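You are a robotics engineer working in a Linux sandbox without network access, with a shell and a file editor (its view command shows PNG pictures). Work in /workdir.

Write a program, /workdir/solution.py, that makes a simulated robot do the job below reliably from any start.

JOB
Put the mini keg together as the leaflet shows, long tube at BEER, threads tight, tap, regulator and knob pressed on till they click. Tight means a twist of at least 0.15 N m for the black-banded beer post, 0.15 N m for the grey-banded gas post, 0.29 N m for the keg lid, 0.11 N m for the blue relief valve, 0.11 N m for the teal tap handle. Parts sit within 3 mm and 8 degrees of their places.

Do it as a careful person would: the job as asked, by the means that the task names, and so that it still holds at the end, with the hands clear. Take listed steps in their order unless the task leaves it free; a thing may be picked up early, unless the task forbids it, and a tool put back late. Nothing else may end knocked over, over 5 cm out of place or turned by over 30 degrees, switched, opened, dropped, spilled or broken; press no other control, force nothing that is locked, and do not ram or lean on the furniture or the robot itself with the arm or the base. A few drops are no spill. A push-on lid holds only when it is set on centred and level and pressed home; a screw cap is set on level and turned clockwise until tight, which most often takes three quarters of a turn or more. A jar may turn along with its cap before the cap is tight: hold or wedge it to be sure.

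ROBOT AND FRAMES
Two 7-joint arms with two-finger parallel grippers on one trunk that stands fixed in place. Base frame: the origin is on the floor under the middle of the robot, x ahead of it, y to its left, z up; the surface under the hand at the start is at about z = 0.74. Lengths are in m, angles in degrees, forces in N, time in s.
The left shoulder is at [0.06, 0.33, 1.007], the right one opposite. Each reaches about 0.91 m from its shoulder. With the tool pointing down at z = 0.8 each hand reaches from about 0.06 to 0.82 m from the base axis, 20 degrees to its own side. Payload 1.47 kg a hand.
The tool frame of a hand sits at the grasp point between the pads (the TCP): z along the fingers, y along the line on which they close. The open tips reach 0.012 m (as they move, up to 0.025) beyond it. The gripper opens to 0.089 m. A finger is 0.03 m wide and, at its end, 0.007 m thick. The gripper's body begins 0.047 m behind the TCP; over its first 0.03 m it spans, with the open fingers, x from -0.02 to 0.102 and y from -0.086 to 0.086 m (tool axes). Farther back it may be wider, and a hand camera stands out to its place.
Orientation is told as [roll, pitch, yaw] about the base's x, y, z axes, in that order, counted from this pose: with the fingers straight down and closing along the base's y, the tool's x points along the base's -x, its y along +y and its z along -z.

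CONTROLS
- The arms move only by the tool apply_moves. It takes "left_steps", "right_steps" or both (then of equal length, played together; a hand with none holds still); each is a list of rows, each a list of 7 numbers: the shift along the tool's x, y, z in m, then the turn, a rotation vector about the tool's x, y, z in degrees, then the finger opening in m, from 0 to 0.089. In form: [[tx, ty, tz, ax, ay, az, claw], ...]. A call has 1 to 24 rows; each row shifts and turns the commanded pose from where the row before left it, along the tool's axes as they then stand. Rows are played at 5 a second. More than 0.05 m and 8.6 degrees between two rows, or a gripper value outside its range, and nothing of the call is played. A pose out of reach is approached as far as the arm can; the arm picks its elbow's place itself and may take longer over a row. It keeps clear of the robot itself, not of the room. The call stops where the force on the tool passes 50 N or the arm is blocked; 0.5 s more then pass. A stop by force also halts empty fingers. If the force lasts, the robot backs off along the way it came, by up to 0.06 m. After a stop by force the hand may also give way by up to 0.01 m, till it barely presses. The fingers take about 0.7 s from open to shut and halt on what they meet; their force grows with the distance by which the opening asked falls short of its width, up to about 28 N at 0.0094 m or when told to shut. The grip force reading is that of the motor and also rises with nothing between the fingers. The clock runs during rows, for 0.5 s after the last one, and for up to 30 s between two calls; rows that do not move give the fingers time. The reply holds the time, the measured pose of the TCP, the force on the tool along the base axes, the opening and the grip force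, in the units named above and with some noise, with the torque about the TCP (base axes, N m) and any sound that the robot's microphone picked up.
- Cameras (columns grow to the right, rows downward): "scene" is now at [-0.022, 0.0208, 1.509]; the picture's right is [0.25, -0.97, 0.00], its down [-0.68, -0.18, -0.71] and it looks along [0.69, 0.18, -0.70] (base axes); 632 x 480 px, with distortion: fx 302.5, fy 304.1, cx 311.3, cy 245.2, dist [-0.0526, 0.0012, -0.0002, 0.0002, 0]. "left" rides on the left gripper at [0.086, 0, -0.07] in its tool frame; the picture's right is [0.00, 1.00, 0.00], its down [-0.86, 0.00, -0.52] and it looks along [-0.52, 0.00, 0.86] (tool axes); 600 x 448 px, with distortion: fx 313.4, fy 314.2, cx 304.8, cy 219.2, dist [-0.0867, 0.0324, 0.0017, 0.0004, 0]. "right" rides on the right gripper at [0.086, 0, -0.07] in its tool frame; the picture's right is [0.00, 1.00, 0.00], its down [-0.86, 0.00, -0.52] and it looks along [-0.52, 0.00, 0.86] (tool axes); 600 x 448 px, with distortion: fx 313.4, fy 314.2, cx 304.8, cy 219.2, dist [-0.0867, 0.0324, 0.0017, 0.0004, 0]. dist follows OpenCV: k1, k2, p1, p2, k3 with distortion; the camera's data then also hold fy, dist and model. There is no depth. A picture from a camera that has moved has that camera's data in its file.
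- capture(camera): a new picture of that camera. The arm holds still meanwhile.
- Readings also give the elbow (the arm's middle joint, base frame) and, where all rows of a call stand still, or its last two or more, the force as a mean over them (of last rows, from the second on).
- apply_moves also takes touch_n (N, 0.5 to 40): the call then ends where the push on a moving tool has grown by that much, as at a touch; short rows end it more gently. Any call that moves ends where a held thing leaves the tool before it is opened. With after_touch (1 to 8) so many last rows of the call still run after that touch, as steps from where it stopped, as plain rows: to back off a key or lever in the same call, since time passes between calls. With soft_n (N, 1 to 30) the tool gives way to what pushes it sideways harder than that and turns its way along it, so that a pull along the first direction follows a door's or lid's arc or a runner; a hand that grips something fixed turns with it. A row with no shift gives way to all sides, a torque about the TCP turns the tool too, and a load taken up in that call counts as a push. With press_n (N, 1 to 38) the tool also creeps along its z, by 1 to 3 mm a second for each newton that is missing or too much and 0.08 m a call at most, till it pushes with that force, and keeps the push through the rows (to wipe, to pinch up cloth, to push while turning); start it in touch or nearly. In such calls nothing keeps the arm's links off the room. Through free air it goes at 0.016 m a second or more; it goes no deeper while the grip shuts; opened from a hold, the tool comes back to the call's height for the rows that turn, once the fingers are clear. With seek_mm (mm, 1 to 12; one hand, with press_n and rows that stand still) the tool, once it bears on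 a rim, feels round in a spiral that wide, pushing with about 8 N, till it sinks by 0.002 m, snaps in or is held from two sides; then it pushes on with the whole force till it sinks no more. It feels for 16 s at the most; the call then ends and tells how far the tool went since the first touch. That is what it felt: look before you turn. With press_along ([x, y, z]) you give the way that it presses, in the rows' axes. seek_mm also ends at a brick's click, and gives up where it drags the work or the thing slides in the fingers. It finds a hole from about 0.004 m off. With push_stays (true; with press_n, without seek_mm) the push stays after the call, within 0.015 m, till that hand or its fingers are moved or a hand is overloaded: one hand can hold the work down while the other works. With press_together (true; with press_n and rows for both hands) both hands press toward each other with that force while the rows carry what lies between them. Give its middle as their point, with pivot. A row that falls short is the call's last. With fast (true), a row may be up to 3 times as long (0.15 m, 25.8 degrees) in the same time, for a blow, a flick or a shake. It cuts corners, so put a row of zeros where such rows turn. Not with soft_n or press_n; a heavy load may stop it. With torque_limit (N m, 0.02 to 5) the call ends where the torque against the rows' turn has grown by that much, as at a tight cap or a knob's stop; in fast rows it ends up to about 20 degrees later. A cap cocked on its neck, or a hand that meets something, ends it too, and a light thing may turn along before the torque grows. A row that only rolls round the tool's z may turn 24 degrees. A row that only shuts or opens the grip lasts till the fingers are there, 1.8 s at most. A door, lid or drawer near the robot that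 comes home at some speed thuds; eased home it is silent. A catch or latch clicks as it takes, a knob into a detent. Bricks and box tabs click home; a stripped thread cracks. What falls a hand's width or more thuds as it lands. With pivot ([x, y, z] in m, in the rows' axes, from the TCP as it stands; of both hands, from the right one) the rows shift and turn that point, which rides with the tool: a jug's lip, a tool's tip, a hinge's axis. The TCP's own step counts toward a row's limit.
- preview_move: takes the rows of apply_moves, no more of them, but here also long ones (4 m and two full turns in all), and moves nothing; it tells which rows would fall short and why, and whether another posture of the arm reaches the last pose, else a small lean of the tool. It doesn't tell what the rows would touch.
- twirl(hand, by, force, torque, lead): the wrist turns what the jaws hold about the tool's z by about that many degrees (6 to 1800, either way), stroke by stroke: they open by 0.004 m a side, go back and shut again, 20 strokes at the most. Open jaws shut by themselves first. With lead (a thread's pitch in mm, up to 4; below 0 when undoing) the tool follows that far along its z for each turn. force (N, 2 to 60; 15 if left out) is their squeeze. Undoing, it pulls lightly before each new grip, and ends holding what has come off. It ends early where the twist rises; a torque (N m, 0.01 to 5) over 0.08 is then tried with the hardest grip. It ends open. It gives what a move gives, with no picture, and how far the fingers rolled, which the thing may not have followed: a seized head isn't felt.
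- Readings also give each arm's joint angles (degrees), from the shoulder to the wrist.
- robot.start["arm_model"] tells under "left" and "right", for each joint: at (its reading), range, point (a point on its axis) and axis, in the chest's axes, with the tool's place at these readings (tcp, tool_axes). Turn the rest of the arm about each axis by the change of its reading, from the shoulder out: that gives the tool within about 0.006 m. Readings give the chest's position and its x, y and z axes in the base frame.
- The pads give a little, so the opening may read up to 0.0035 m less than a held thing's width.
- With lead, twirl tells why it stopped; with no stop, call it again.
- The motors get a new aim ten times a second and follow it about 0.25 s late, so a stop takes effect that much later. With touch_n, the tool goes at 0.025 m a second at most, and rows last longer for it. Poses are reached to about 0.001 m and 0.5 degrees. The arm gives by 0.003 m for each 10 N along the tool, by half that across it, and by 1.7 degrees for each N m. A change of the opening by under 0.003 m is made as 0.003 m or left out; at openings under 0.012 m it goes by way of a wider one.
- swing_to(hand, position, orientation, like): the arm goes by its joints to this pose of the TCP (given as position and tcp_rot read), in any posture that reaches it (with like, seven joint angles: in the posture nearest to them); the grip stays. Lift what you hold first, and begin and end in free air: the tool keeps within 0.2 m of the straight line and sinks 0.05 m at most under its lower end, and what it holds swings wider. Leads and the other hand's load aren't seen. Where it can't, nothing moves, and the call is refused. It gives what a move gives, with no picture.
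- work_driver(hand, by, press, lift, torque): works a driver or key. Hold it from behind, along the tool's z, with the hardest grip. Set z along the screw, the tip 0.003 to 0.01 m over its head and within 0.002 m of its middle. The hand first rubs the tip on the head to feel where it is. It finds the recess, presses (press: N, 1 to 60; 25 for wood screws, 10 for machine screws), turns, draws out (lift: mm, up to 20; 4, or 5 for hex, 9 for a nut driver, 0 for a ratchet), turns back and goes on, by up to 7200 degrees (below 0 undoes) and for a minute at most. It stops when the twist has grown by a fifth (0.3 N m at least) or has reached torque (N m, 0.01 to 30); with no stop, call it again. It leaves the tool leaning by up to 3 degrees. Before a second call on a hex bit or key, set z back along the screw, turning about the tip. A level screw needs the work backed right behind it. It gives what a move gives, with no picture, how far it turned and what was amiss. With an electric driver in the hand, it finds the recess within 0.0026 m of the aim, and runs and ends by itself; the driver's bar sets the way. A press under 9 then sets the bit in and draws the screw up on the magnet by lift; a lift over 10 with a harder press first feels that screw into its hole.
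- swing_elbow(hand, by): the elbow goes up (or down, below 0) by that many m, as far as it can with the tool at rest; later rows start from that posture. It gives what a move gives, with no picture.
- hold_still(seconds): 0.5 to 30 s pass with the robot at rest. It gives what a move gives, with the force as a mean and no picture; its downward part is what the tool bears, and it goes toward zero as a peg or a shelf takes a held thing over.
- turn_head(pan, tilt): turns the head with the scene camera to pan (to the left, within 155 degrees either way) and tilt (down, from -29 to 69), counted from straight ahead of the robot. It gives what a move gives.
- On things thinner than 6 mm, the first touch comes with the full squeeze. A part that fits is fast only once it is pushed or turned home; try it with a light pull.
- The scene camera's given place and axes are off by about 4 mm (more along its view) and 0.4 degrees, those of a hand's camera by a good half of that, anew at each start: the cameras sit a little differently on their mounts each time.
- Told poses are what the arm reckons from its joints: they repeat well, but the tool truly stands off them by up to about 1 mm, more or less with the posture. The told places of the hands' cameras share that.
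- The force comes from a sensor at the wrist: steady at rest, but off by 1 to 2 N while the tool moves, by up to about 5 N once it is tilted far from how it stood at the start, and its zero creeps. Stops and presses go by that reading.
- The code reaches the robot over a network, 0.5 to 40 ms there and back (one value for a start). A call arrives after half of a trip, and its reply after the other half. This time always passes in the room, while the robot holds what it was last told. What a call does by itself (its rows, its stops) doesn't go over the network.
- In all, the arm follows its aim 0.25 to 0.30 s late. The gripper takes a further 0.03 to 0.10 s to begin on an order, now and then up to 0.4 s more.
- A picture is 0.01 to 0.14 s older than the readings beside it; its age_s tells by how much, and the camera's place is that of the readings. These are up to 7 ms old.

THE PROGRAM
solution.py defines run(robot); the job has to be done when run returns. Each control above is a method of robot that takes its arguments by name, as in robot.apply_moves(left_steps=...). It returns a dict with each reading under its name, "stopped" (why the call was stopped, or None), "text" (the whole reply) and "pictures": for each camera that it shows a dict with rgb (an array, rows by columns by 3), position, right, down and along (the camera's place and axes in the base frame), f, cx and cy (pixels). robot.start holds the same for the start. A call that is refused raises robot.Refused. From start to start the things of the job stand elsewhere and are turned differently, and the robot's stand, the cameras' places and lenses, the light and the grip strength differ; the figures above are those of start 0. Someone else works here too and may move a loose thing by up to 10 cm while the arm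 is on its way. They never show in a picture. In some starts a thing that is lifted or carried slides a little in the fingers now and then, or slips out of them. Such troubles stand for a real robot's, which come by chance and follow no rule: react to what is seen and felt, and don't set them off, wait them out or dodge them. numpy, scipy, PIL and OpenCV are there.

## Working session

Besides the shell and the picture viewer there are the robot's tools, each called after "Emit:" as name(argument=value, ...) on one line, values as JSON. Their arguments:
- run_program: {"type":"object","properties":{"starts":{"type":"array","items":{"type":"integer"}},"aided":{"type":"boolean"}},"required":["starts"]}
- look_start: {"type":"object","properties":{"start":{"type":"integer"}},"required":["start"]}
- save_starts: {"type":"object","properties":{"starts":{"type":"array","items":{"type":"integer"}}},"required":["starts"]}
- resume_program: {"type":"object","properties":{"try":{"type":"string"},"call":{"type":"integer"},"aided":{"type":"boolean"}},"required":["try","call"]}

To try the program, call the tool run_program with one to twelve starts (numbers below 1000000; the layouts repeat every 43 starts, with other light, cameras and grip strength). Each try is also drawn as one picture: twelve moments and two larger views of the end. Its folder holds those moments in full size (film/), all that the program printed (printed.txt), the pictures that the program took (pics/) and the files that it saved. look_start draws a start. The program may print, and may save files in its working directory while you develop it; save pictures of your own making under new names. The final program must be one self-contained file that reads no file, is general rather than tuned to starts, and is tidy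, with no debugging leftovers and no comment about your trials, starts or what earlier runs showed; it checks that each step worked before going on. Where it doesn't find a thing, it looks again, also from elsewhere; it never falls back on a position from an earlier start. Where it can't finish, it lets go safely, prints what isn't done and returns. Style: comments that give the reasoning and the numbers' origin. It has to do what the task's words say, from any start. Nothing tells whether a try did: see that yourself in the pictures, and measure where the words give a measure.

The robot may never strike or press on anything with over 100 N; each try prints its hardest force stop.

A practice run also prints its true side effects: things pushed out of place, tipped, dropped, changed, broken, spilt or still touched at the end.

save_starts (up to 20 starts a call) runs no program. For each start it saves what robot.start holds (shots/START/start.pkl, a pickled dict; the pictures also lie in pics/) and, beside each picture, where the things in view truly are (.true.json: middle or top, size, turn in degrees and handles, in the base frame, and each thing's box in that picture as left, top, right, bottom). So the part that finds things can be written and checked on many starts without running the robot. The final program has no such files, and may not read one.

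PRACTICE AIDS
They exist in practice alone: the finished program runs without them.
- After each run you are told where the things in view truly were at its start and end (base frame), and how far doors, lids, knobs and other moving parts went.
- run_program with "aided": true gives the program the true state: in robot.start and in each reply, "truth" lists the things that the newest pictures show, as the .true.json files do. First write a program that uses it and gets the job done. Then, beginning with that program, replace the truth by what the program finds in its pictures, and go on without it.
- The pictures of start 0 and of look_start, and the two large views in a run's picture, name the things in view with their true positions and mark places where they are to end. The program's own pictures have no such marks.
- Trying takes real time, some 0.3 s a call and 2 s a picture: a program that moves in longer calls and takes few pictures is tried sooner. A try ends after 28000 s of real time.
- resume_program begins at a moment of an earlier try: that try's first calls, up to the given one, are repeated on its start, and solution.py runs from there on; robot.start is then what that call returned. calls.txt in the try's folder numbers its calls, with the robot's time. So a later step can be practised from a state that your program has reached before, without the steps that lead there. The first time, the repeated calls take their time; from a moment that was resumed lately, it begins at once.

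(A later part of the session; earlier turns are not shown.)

View /workdir/tmp/a.png

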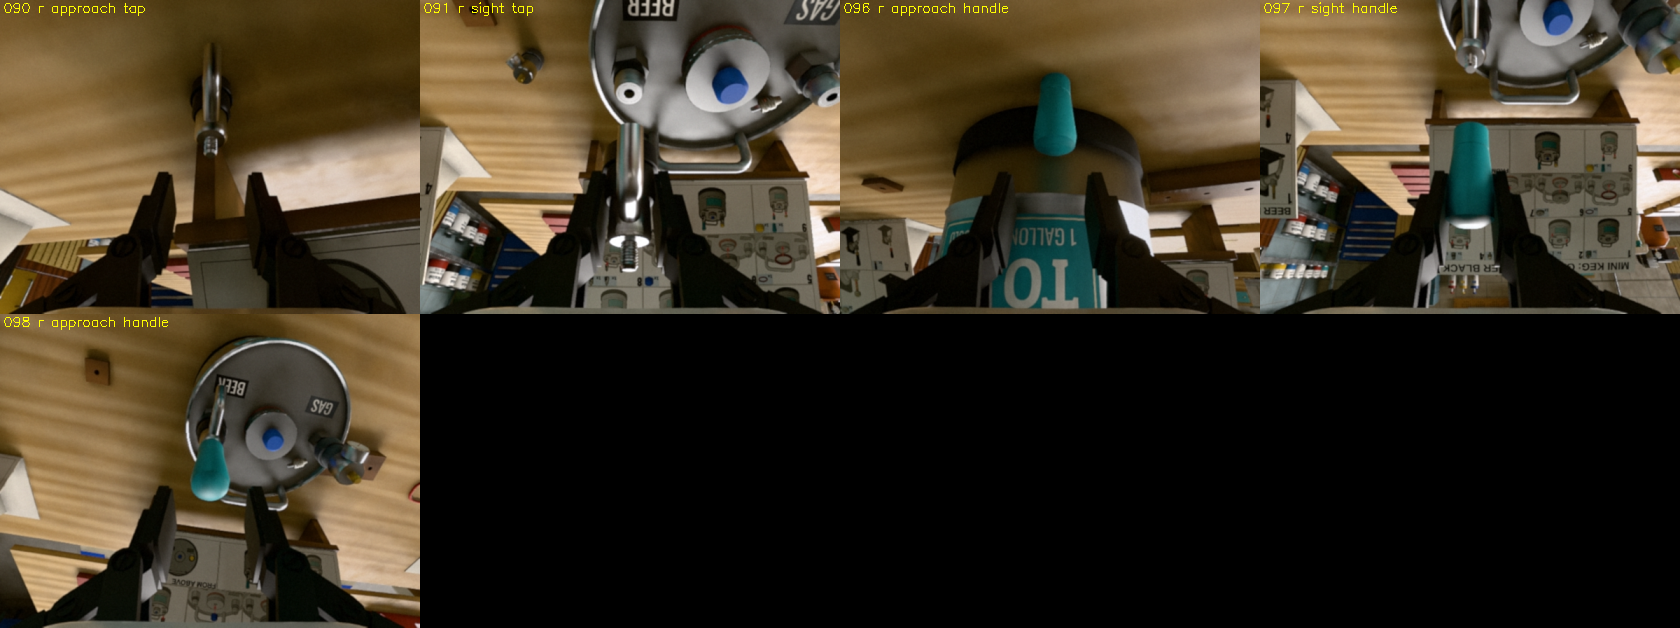

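```bash
cd /workdir; ls; wc -l src/*; cat tmp/build.sh
```

```text
pics
runs
shots
solution.py
src
src_v24
src_v27
start0
tmp
    67 src/a_head.py
   141 src/b1_shape.py
   111 src/b2_steps.py
   123 src/b3_hand.py
   135 src/c_view.py
   349 src/d_fit.py
   219 src/e_arm.py
   236 src/f_plan.py
   517 src/g_job.py
   156 src/z_dev.py
  2054 total
#!/bin/sh
# usage: build.sh final | dev [True|False]
cd /workdir
if [ "$1" = final ]; then cat src/[a-y]*.py > solution.py; else (cat src/[a-z]*.py; echo "CHEAT=${2:-False}"; [ -n "$3" ] && cat $3) > solution.py; fi
python3 -c "import ast;ast.parse(open('solution.py').read())" && wc -l solution.py
```

```bash
cd /workdir; cat src/a_head.py src/b1_shape.py src/b2_steps.py src/b3_hand.py
```

```text
"""Assembles the mini keg in the leaflet's order with two arms and their hand cameras.

Every part is a turned solid. It is found by matching its outline and paint in pictures, taken with a
grip that is planned round the other things, looked at again over its place, set down by touch, and
then screwed tight or pressed home. Lengths are in m, angles in degrees. The sizes of the keg and its
parts were measured on the kit; those of the robot come from its description.
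"""
from collections import namedtuple
from functools import cached_property, lru_cache

import cv2
import numpy as np
from scipy.optimize import least_squares, linear_sum_assignment
from scipy.spatial.transform import Rotation

MM = 0.001
UP = np.array([0.0, 0.0, 1.0])
TABLE = 0.74


class Mishap(Exception):
    """A step did not go as planned; it is tried again after a new look."""


def wrap(angle):
    return (angle + 180.0) % 360.0 - 180.0


def unit(v):
    return v / np.maximum(np.linalg.norm(v, axis=-1, keepdims=True), 1e-12)


def level(azimuth):
    """Horizontal unit vector(s) at an azimuth."""
    a = np.radians(azimuth)
    return np.stack([np.cos(a), np.sin(a), 0 * a], -1)


def level_frames(azimuths):
    """For each azimuth, the rows ahead, left and up."""
    return np.stack([level(azimuths), level(azimuths + 90), level(azimuths) * 0 + UP], 1)


def bearing(v):
    return np.degrees(np.arctan2(v[..., 1], v[..., 0]))


def at_height(point, z):
    return np.array([point[0], point[1], z])


def apart(a, b):
    """Horizontal distance."""
    return np.linalg.norm(a[..., :2] - b[..., :2], axis=-1)


def mesh(*lines):
    return np.stack(np.meshgrid(*lines, indexing="ij"), -1).reshape(-1, len(lines))


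def around(span, step):
    return np.arange(-round(span / step), round(span / step) + 1) * step


def square_grid(span, step):
    """Horizontal offsets."""
    return mesh(around(span, step), around(span, step), [0.0])


# ---------------------------------------------------------------------------------------------- shapes

PAINTS = ["steel", "dark", "grey", "pale", "band", "white", "red", "blue", "teal", "yellow"]


class Shape:
    """A turned solid. Bands are (top, radius below, radius above, paint) in mm from the foot up;
    bores are the radii of the openings in its foot and its top."""

    def __init__(self, bands, bores=(0, 0), ring=False):
        lows = [0] + [band[0] for band in bands[:-1]]
        self.bands = [(z * MM, top * MM, r0 * MM, r1 * MM, paint) for z, (top, r0, r1, paint) in zip(lows, bands)]
        self.bores = [r * MM for r in bores]
        self.ring = ring
        self.height = self.bands[-1][1]
        self.radius = max(max(band[2:4]) for band in self.bands)
        self.templates = {}

    def radius_at(self, z):
        heights = [h for band in self.bands for h in (band[0], band[1] - 1e-6)]
        return np.interp(z, heights, [r for band in self.bands for r in band[2:4]], left=0, right=0)

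    def foot_height(self, lean):
        """How high its foot is over the surface that it rests on, leaning that far from upright."""
        sine, cosine = abs(np.sin(np.radians(lean))), np.cos(np.radians(lean))
        return max(max(r0 * sine - z0 * cosine, r1 * sine - z1 * cosine) for z0, z1, r0, r1, _ in self.bands)

    def skin(self, foot, axis):
        """Rings of points over the surface."""
        first = unit(np.cross(axis, level(90.0) if abs(axis[2]) > 0.5 else UP))
        ring = level(np.arange(0, 360, 30.0)) @ [first, np.cross(axis, first), axis]
        return foot + np.vstack([ring * max(r0, r1) + axis * z for z0, z1, r0, r1, _ in self.bands
                                 for z in np.linspace(z0, z1, 2 + int((z1 - z0) / 0.03))])

    def in_sight(self, points, eye):
        """Marches from each point toward the eye and tells whether the solid is out of the way."""
        rays = points[:, None] + unit(eye - points)[:, None] * np.geomspace(0.7 * MM, 0.15, 24)[:, None]
        return (np.hypot(rays[..., 0], rays[..., 1]) > self.radius_at(rays[..., 2]) - 0.1 * MM).all(1)

    def outline(self, eye, spacing):
        """Points and tangents on the contours and rims seen from an eye in the shape's xz plane."""
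        points, tangents = [], []

        def facing(z, r, slope, cosine):
            return eye[0] * cosine - r - slope * (eye[2] - z) > 0

        def rim(z, r, slopes=None):
            count = max(8, int(2 * np.pi * r / spacing))
            out = level((np.arange(count) + 0.5) * 360 / count)
            if slopes:  # a smooth joint shows only where the surface turns away there
                out = out[facing(z, r, slopes[0], out[:, 0]) != facing(z, r, slopes[1], out[:, 0])]
            points.append(out * r + UP * z)
            tangents.append(np.cross(UP, out) * 2 * np.pi * r / count)

        below = None
        for z0, z1, r0, r1, paint in self.bands:
            slope, count = (r1 - r0) / (z1 - z0), min(14, max(1, round((z1 - z0) / spacing)))
            z = z0 + (np.arange(count) + 0.5) * (z1 - z0) / count
            cosine = (r0 + slope * (eye[2] - z0)) / max(eye[0], 1e-6)
            for side in (-1, 1) if abs(cosine) < 1 else ():
                out = level(side * np.degrees(np.arccos(cosine)))
                points.append(np.outer(r0 + slope * (z - z0), out) + np.outer(z, UP))
                tangents.append(np.tile((out * slope + UP) * (z1 - z0) / count, (count, 1)))
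            step = below is not None and abs(below[0] - r0) > 0.4 * MM
            rim(z0, r0, (below[1], slope) if below and not step and below[2] == paint else None)
            if step:
                rim(z0, below[0])
            below = (r1, slope, paint)
        rim(self.height, below[0])
        for z, r in zip((0, self.height), self.bores):
            if r:
                rim(z, r)
        points, tangents = np.vstack(points), np.vstack(tangents)
        seen = self.in_sight(points, eye)
        return points[seen], tangents[seen]

    def patches(self, eye, count):
        """Points spread evenly over what the eye sees of the surface, with normals and paints."""
        rings = []  # height, radius, normal's radial and axial part, area, paint
        inner = self.bores[0]
        rings += [] if self.ring or not inner else [(0, inner / 2, 0, -1, inner ** 2, "dark")]
        below = "dark"
        for z0, z1, r0, r1, paint in self.bands + [(self.height, self.height, self.bores[1], 0, None)]:
            for share in (0.3, 0.7):
                r = inner + share * (r0 - inner)
                rings.append((z0, r, 0, np.sign(inner - r0), r * abs(r0 - inner), paint if r0 > inner else below))
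                if paint:
                    r = r0 + share * (r1 - r0)
                    rings.append((z0 + share * (z1 - z0), r, 1, (r0 - r1) / (z1 - z0), r * (z1 - z0), paint))
            inner, below = r1, paint
        if self.bores[1] and not self.ring:
            rings.append((self.height, self.bores[1] / 2, 0, 1, self.bores[1] ** 2, "dark"))
        out = level(np.arange(7.5, 360, 15.0))
        points = np.vstack([out * r + UP * z for z, r, *_ in rings])
        normals = np.vstack([(out * radial + UP * axial) * area for _, _, radial, axial, area, _ in rings])
        paints = np.repeat([PAINTS.index(ring[5] or "dark") for ring in rings], len(out))
        shown = np.maximum((normals * unit(eye - points)).sum(1), 0) * self.in_sight(points, eye)
        picks = np.searchsorted(np.cumsum(shown), (np.arange(count) + 0.5) / count * shown.sum())
        return points[picks], unit(normals[picks]), paints[picks]

    def template(self, angle, distance, fine):
        """Outline and patches for an eye at this angle (degrees) off the axis and this distance from the middle."""
        key = (angle, distance, fine)
        if key not in self.templates:
            eye = UP * self.height / 2 + distance * np.array([np.sin(np.radians(angle)), 0, np.cos(np.radians(angle))])
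            spacing = max(self.radius / 3, 3 * MM) / (2.5 if fine else 1)
            self.templates[key] = self.outline(eye, spacing) + self.patches(eye, 48 if fine else 20)
        return self.templates[key]


def tube_shape(length):
    return Shape([(length - 5, 3.8, 3.8, "steel"), (length, 7, 7, "steel")], (2.6, 2.6))


POST = Shape([(18, 12.9, 12.9, "steel"), (25, 10.8, 10.8, "band"), (37, 9.7, 9.7, "steel"), (40, 9.7, 8, "steel")], (7, 3))
SHAPES = {
    "long tube": tube_shape(145),
    "short tube": tube_shape(39),
    "poppet": Shape([(8, 2.3, 2.3, "white"), (17, 6.4, 6.4, "steel"), (19, 6.2, 6.2, "white"), (25, 6.2, 3, "white")]),
    "gas post": POST,
    "beer post": POST,
    "gasket": Shape([(6, 29, 29, "red")], (24, 24), ring=True),
    "lid": Shape([(18, 29, 29, "steel")], (23, 4.2)),
    "valve": Shape([(6, 3.5, 3.5, "yellow"), (18, 10.5, 10.5, "blue"), (21, 10.5, 8, "blue")]),
    "tap": Shape([(14, 15.8, 15.8, "dark"), (31, 13.5, 13.5, "dark"), (50.8, 10.5, 10.5, "steel"),
                  (52.5, 10.5, 8.7, "steel"), (64, 3.7, 3.7, "steel")], (10, 0)),
    "regulator": Shape([(14, 15.9, 15.9, "grey"), (31.4, 13.4, 13.4, "grey"), (50, 13.7, 13.7, "steel"),
                        (52.3, 13.7, 12.3, "steel"), (63.5, 4, 4, "yellow")], (10, 0)),
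    "handle": Shape([(10, 10.5, 10.5, "teal"), (45, 10.5, 13, "teal"), (51.5, 13, 12.3, "teal"), (55, 12.3, 7.5, "teal")],
                    (4.5, 0)),
    "knob": Shape([(10, 14, 14, "yellow"), (15, 14, 12.5, "yellow")], (3.7, 0)),
}
PORT = Shape([(12, 8, 8, "steel")], (0, 4.3))
NECK = Shape([(16, 23, 23, "steel")], (0, 19.7))
BARREL = Shape([(168, 102, 102, "steel")], (0, 97))
FLANGE = Shape([(12, 8, 8, "steel"), (17, 7, 7, "steel")], (0, 2.6))  # a port with its tube in
# What sticks out sideways: its shape, how far from the axis it begins and at what height.
NOSES = {"tap": (Shape([(36, 4.2, 4.2, "steel")]), 11 * MM, 42 * MM),
         "regulator": (Shape([(11, 11, 11, "steel")]), 14 * MM, 41 * MM)}


# ---------------------------------------------------------------------------------------------- the job

DECK = 0.9  # the keg's top plate
STAND = 0.768  # top of the block that holds the long tube and the poppets
# Places across the keg, to the left of its neck as seen from the front, where the labels are.
BEER, MIDDLE, GAS = -0.068, 0.0, 0.068

# Heights of a part's foot: where it meets what takes it, where it comes to rest when set on, and where it ends.
# A thread has its pitch and the twist that the job asks for.
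Step = namedtuple("Step", "kind site entry rest home fixing pitch twist", defaults=(None, 0, 0))
STEPS = [
    Step("long tube", BEER, 0.912, 0.772, 0.772),
    Step("short tube", GAS, 0.912, 0.878, 0.878),
    Step("poppet", BEER, 0.917, 0.909, 0.909),
    Step("poppet", GAS, 0.917, 0.909, 0.909),
    Step("gas post", GAS, 0.934, 0.9045, 0.900, "screw", 1.5 * MM, 0.15),
    Step("beer post", BEER, 0.934, 0.9045, 0.900, "screw", 1.5 * MM, 0.15),
    Step("gasket", MIDDLE, 0.916, 0.915, 0.900),
    Step("lid", MIDDLE, 0.916, 0.913, 0.906, "screw", 3 * MM, 0.29),
    Step("valve", MIDDLE, 0.924, 0.922, 0.918, "screw", 1.1 * MM, 0.11),
    Step("tap", BEER, 0.940, 0.928, 0.927, "snap"),
    Step("regulator", GAS, 0.940, 0.928, 0.927, "snap"),
    Step("handle", BEER, 0.991, 0.9855, 0.979, "screw", 3 * MM, 0.11),
    Step("knob", GAS, 0.991, 0.980, 0.979, "snap"),
]

# How each part is taken, in mm: its width between the pads, and how high over its foot the fingers'
# lowest corner stays. That is as low as the place on the keg allows: the posts' fingers pass over the
# keg's rim, and the tubes hang by their flanges. The gasket is taken by its wall, so it stays round.
GRIPS = {"long tube": (14, 137), "short tube": (14, 31), "poppet": (12, 10), "gas post": (25, 10.5),
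         "beer post": (25, 10.5), "gasket": (9.5, 2.5), "lid": (58, 5), "valve": (21, 7.5), "tap": (27, 18),
         "regulator": (28, 18), "handle": (26, 26), "knob": (28, 3)}
PINS = {"tap": (8, 53.5), "regulator": (7, 53.5)}
# A part that has fallen over: how far it then leans from upright, which follows from its outline, and its
# grip. The fingers have to clear the table as it lies and as it stands; the regulator is taken across its gauge.
LYING = {"long tube": (89, 14, 121), "short tube": (85, 14, 15), "poppet": (90, 12.5, -2), "gas post": (93, 25, 1.5),
         "beer post": (93, 25, 1.5), "valve": (92, 21, 1.5), "tap": (98, 31.6, 1),
         "regulator": (93.5, 38.7, 15), "handle": (87, 25, 12), "knob": (90, 28, 1.5)}
# The leans that a part can end up with after a fall; one with a spout or gauge can lie on either side.
FALLEN = {**{kind: [lean] for kind, (lean, *_) in LYING.items()}, "gasket": [], "lid": [180], "knob": [90, 180],
          "tap": [98, -98], "regulator": [93.5, -93.5]}
TOPPLERS = ("long tube", "short tube", "poppet")  # too slender to be stood up on the table
IN_STAND = {"long tube": 0.748, "poppet": 0.760}  # height of the foot
WALL = 24.2 * MM  # from the gasket's middle to the middle between two flat pads on its wall


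def resting(kind, places, lean):
    """Feet, axes and noses of a part at rest. A place is the point of the surface under its middle and a heading;
    the part leans toward that heading, and its spout or gauge points to the left, down to the table if it lies."""
    shape, sine, cosine = SHAPES[kind], np.sin(np.radians(lean)), np.cos(np.radians(lean))
    ahead, left = level(places[..., 3]), level(places[..., 3] + 90)
    feet = places[..., :3] - ahead * sine * shape.height / 2 + UP * shape.foot_height(lean)
    return feet, ahead * sine + UP * cosine, unit(left - 0.14 * abs(sine) * UP) if kind in NOSES else None


class Piece:
    """A part and how it stands: its foot, its axis toward the top, and which way its spout or gauge points."""

    def __init__(self, kind, foot, axis=UP, nose=None):
        self.kind, self.shape = kind, SHAPES[kind]
        self.foot, self.axis, self.nose = foot, axis, nose
        self.score = 1.0  # how well it was seen

    @classmethod
    def at(cls, kind, place, lean):
        return cls(kind, *resting(kind, place, lean))

    @property
    def middle(self):
        return self.foot + self.axis * self.shape.height / 2

    @property
    def upright(self):
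        return self.axis[2] > 0.5

    @property
    def lying(self):
        return abs(self.axis[2]) <= 0.5

    @property
    def heading(self):
        return bearing(self.axis) if self.nose is None else bearing(self.nose) - 90

    @property
    def lean(self):
        return np.degrees(np.arctan2(self.axis @ level(self.heading), self.axis[2]))

    @property
    def place(self):
        return np.array([*self.middle[:2], self.foot[2] - self.shape.foot_height(self.lean), self.heading])

    def moved(self, turn, shift):
        return Piece(self.kind, turn @ self.foot + shift, turn @ self.axis, None if self.nose is None else turn @ self.nose)

    def solids(self):
        """The turned solids that it is made of, each as shape, foot and axis."""
        yield self.shape, self.foot, self.axis
        if self.nose is not None:
            shape, out, height = NOSES[self.kind]
            yield shape, self.foot + self.axis * height + self.nose * out, self.nose

    def points(self):
        return np.vstack([shape.skin(foot, axis) for shape, foot, axis in self.solids()])

    def columns(self):
        """What it takes up, as columns from the table: the ends of a line, a radius round it, a top."""
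        for shape, foot, axis in self.solids():
            top = foot + axis * shape.height
            yield [*foot[:2], *top[:2], shape.radius, max(foot[2], top[2]) + shape.radius * np.hypot(*axis[:2])]


# ---------------------------------------------------------------------------------------------- the hand
# A pose is x, y, z of the TCP, the heading of the side that bears the camera, and the tilt of the
# fingers from straight down toward that heading. So the fingers always close along a level line.

CAMERA = np.array([0.086, 0.0, -0.07])
CAMERA_AXES = np.array([[0, 1, 0], [-0.856, 0, -0.517], [-0.517, 0, 0.856]]).T  # right, down, along
SHUT_TIP = np.array([0.015, 0.0, 0.0224])  # the middle of the shut fingers' front edge, as the camera sees it
REACH = 0.638  # of the 0.648 that upper arm and forearm span
WRIST = 163  # how far the last joint may be planned to turn
TILTS = (-35.5, 65.5)  # beyond these the camera or the box on the back comes lower than the finger tips


def tool_axes(heading, tilt):
    ahead, angle = level(heading), np.radians(tilt)[..., None]
    x, z = np.cos(angle) * ahead + np.sin(angle) * UP, np.sin(angle) * ahead - np.cos(angle) * UP
    return np.stack([x, np.cross(z, x), z], -1)


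def axes_of(poses):
    return tool_axes(poses[..., 3], poses[..., 4])


def shifted(poses, shift):
    return poses + np.append(shift, [0, 0])


def tip_depth(gap):
    """How far the finger tips reach beyond the TCP: they ride on 55 mm links, 12 mm beyond it when open."""
    return np.sqrt(0.055 ** 2 - (gap / 2 - 0.009) ** 2) - 0.030


def finger_boxes(gap):
    """The fingers as boxes (low corner, high corner) in the tool frame, measured from the pad's face and tip."""
    boxes = []
    for half, inner, outer, back, front in ((15, 0, 7, 10, 0), (15, 0, 11, 38, 10), (14, 1, 22, 48, 38),
                                            (14, 3, 36, 59, 48), (10, 3, 49, 85, 59)):
        box = np.array([[-half, inner, -back], [half, outer, -front]]) * MM + [0, gap / 2, tip_depth(gap)]
        boxes += [box, np.sort(box * [1, -1, 1], axis=0)]
    return boxes


# The gripper's body in two steps, the box on its back, the camera and its bracket, the round wrist as a cross.
BODY_BOXES = np.array([[[-23, -53, -85], [23, 53, -46]], [[-30, -50, -180], [30, 50, -85]],
                       [[-55, -16, -118], [-30, 16, -80]], [[76, -14, -97], [110, 14, -64]],
                       [[40, -6, -120], [76, 6, -96]], [[-39, -16, -290], [39, 16, -130]],
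                       [[-28, -30, -290], [28, 30, -180]]]) * MM


def corners(box):
    return mesh(*box.T)


@lru_cache(None)
def hand_points(gap):
    """Points over the hand's surface, closer together than a part is wide where it can meet one."""
    points = []
    for box in finger_boxes(gap) + list(BODY_BOXES):
        spacing = 0.016 if box[1, 2] > -0.07 else 0.028
        grid = mesh(*[np.linspace(low, high, 2 + int((high - low) / spacing)) for low, high in box.T])
        points.append(grid[((grid == box[0]) | (grid == box[1])).any(1)])
    return np.vstack(points)


def clearance(points, columns):
    """For each set of points, the least distance to the columns; below 0 inside one."""
    least = np.full(len(points), 0.1)
    x, y, z = np.moveaxis(points.astype(np.float32), -1, 0)
    lowest = z.min(1)
    for x0, y0, x1, y1, radius, top in columns:
        near = np.flatnonzero(lowest < top + 0.04)
        dx, dy, run_x, run_y = x[near] - x0, y[near] - y0, x1 - x0, y1 - y0
        share = np.clip((dx * run_x + dy * run_y) / (run_x ** 2 + run_y ** 2 + 1e-9), 0, 1)
        beside, above = np.hypot(dx - share * run_x, dy - share * run_y) - radius, z[near] - top
        distance = np.hypot(beside.clip(0), above.clip(0)) + np.maximum(beside, above).clip(None, 0)
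        least[near] = np.minimum(least[near], distance.min(1))
    return least


class Hold:
    """A part in the frame of a hand that takes it with this tilt. The part leans toward
    the hand's heading, and its spout or gauge is turned from that heading."""

    def __init__(self, kind, tilt, grip=None, turn=None, lean=0.0):
        shape, (self.width, self.lowest) = SHAPES[kind], np.multiply(grip or GRIPS[kind], MM)
        # Open, the pads leave 7 mm to each side. From the rise on, the tips are over the part and its foot shows.
        self.opening = self.width + 0.014
        self.rise = max(0.035, shape.height - self.lowest + 0.015)
        up, back = tool_axes(0.0, tilt).T @ UP, tool_axes(0.0, tilt + lean).T
        axis, nose = back @ UP, None if turn is None else back @ level(turn)
        if abs(axis @ up) > 0.5:
            # A tilted pad takes the part near its lower corner, 4 mm from its edge at the least.
            aside = -np.clip(0.024 * np.tan(np.radians(tilt)), -0.011, 0.011)
            height = self.lowest + (0.015 - abs(aside)) * abs(up[0]) - shape.foot_height(lean)
            foot = np.array([aside, WALL if self.width < 0.02 and shape.ring else 0, tip_depth(self.width)]) - up * height
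        else:
            tips = mesh([-0.015, 0.015], [0], [tip_depth(self.width)])
            offset = (shape.radius_at(self.lowest + 0.02) - self.width / 2) * nose[1] if kind == "regulator" else 0
            foot = np.linalg.solve([axis, up, [0, 1, 0]], [(tips @ axis).min() - self.lowest,
                                                           (tips @ up).min() - shape.radius / 6 + shape.foot_height(lean), offset])
        self.piece = Piece(kind, foot, axis, nose)

    @property
    def tilt(self):
        """The hand's tilt at which the part is upright."""
        return np.degrees(np.arctan2(self.piece.axis[0], -self.piece.axis[2]))

    def heading(self, nose):
        """The hand's heading at which the upright part's nose points that way."""
        return bearing(nose) - bearing(tool_axes(0.0, self.tilt) @ self.piece.nose)

    def poses(self, feet, headings, leans=0.0):
        """The hand's poses that put the part on these feet."""
        tilts = wrap(np.full(len(headings), self.tilt) - leans)
        return np.column_stack([feet - tool_axes(headings, tilts) @ self.piece.foot, headings, tilts])

    def choices(self, piece):
        """All poses of the hand in which the held part is where that one is."""
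        if piece.lying:
            return self.poses(piece.foot, piece.heading + np.array([0, 180.0]), piece.lean * np.array([1, -1]))
        headings = np.arange(0, 360, 7.5) if self.piece.nose is None else np.array([self.heading(piece.nose)])
        return self.poses(piece.foot, headings, piece.lean)
```

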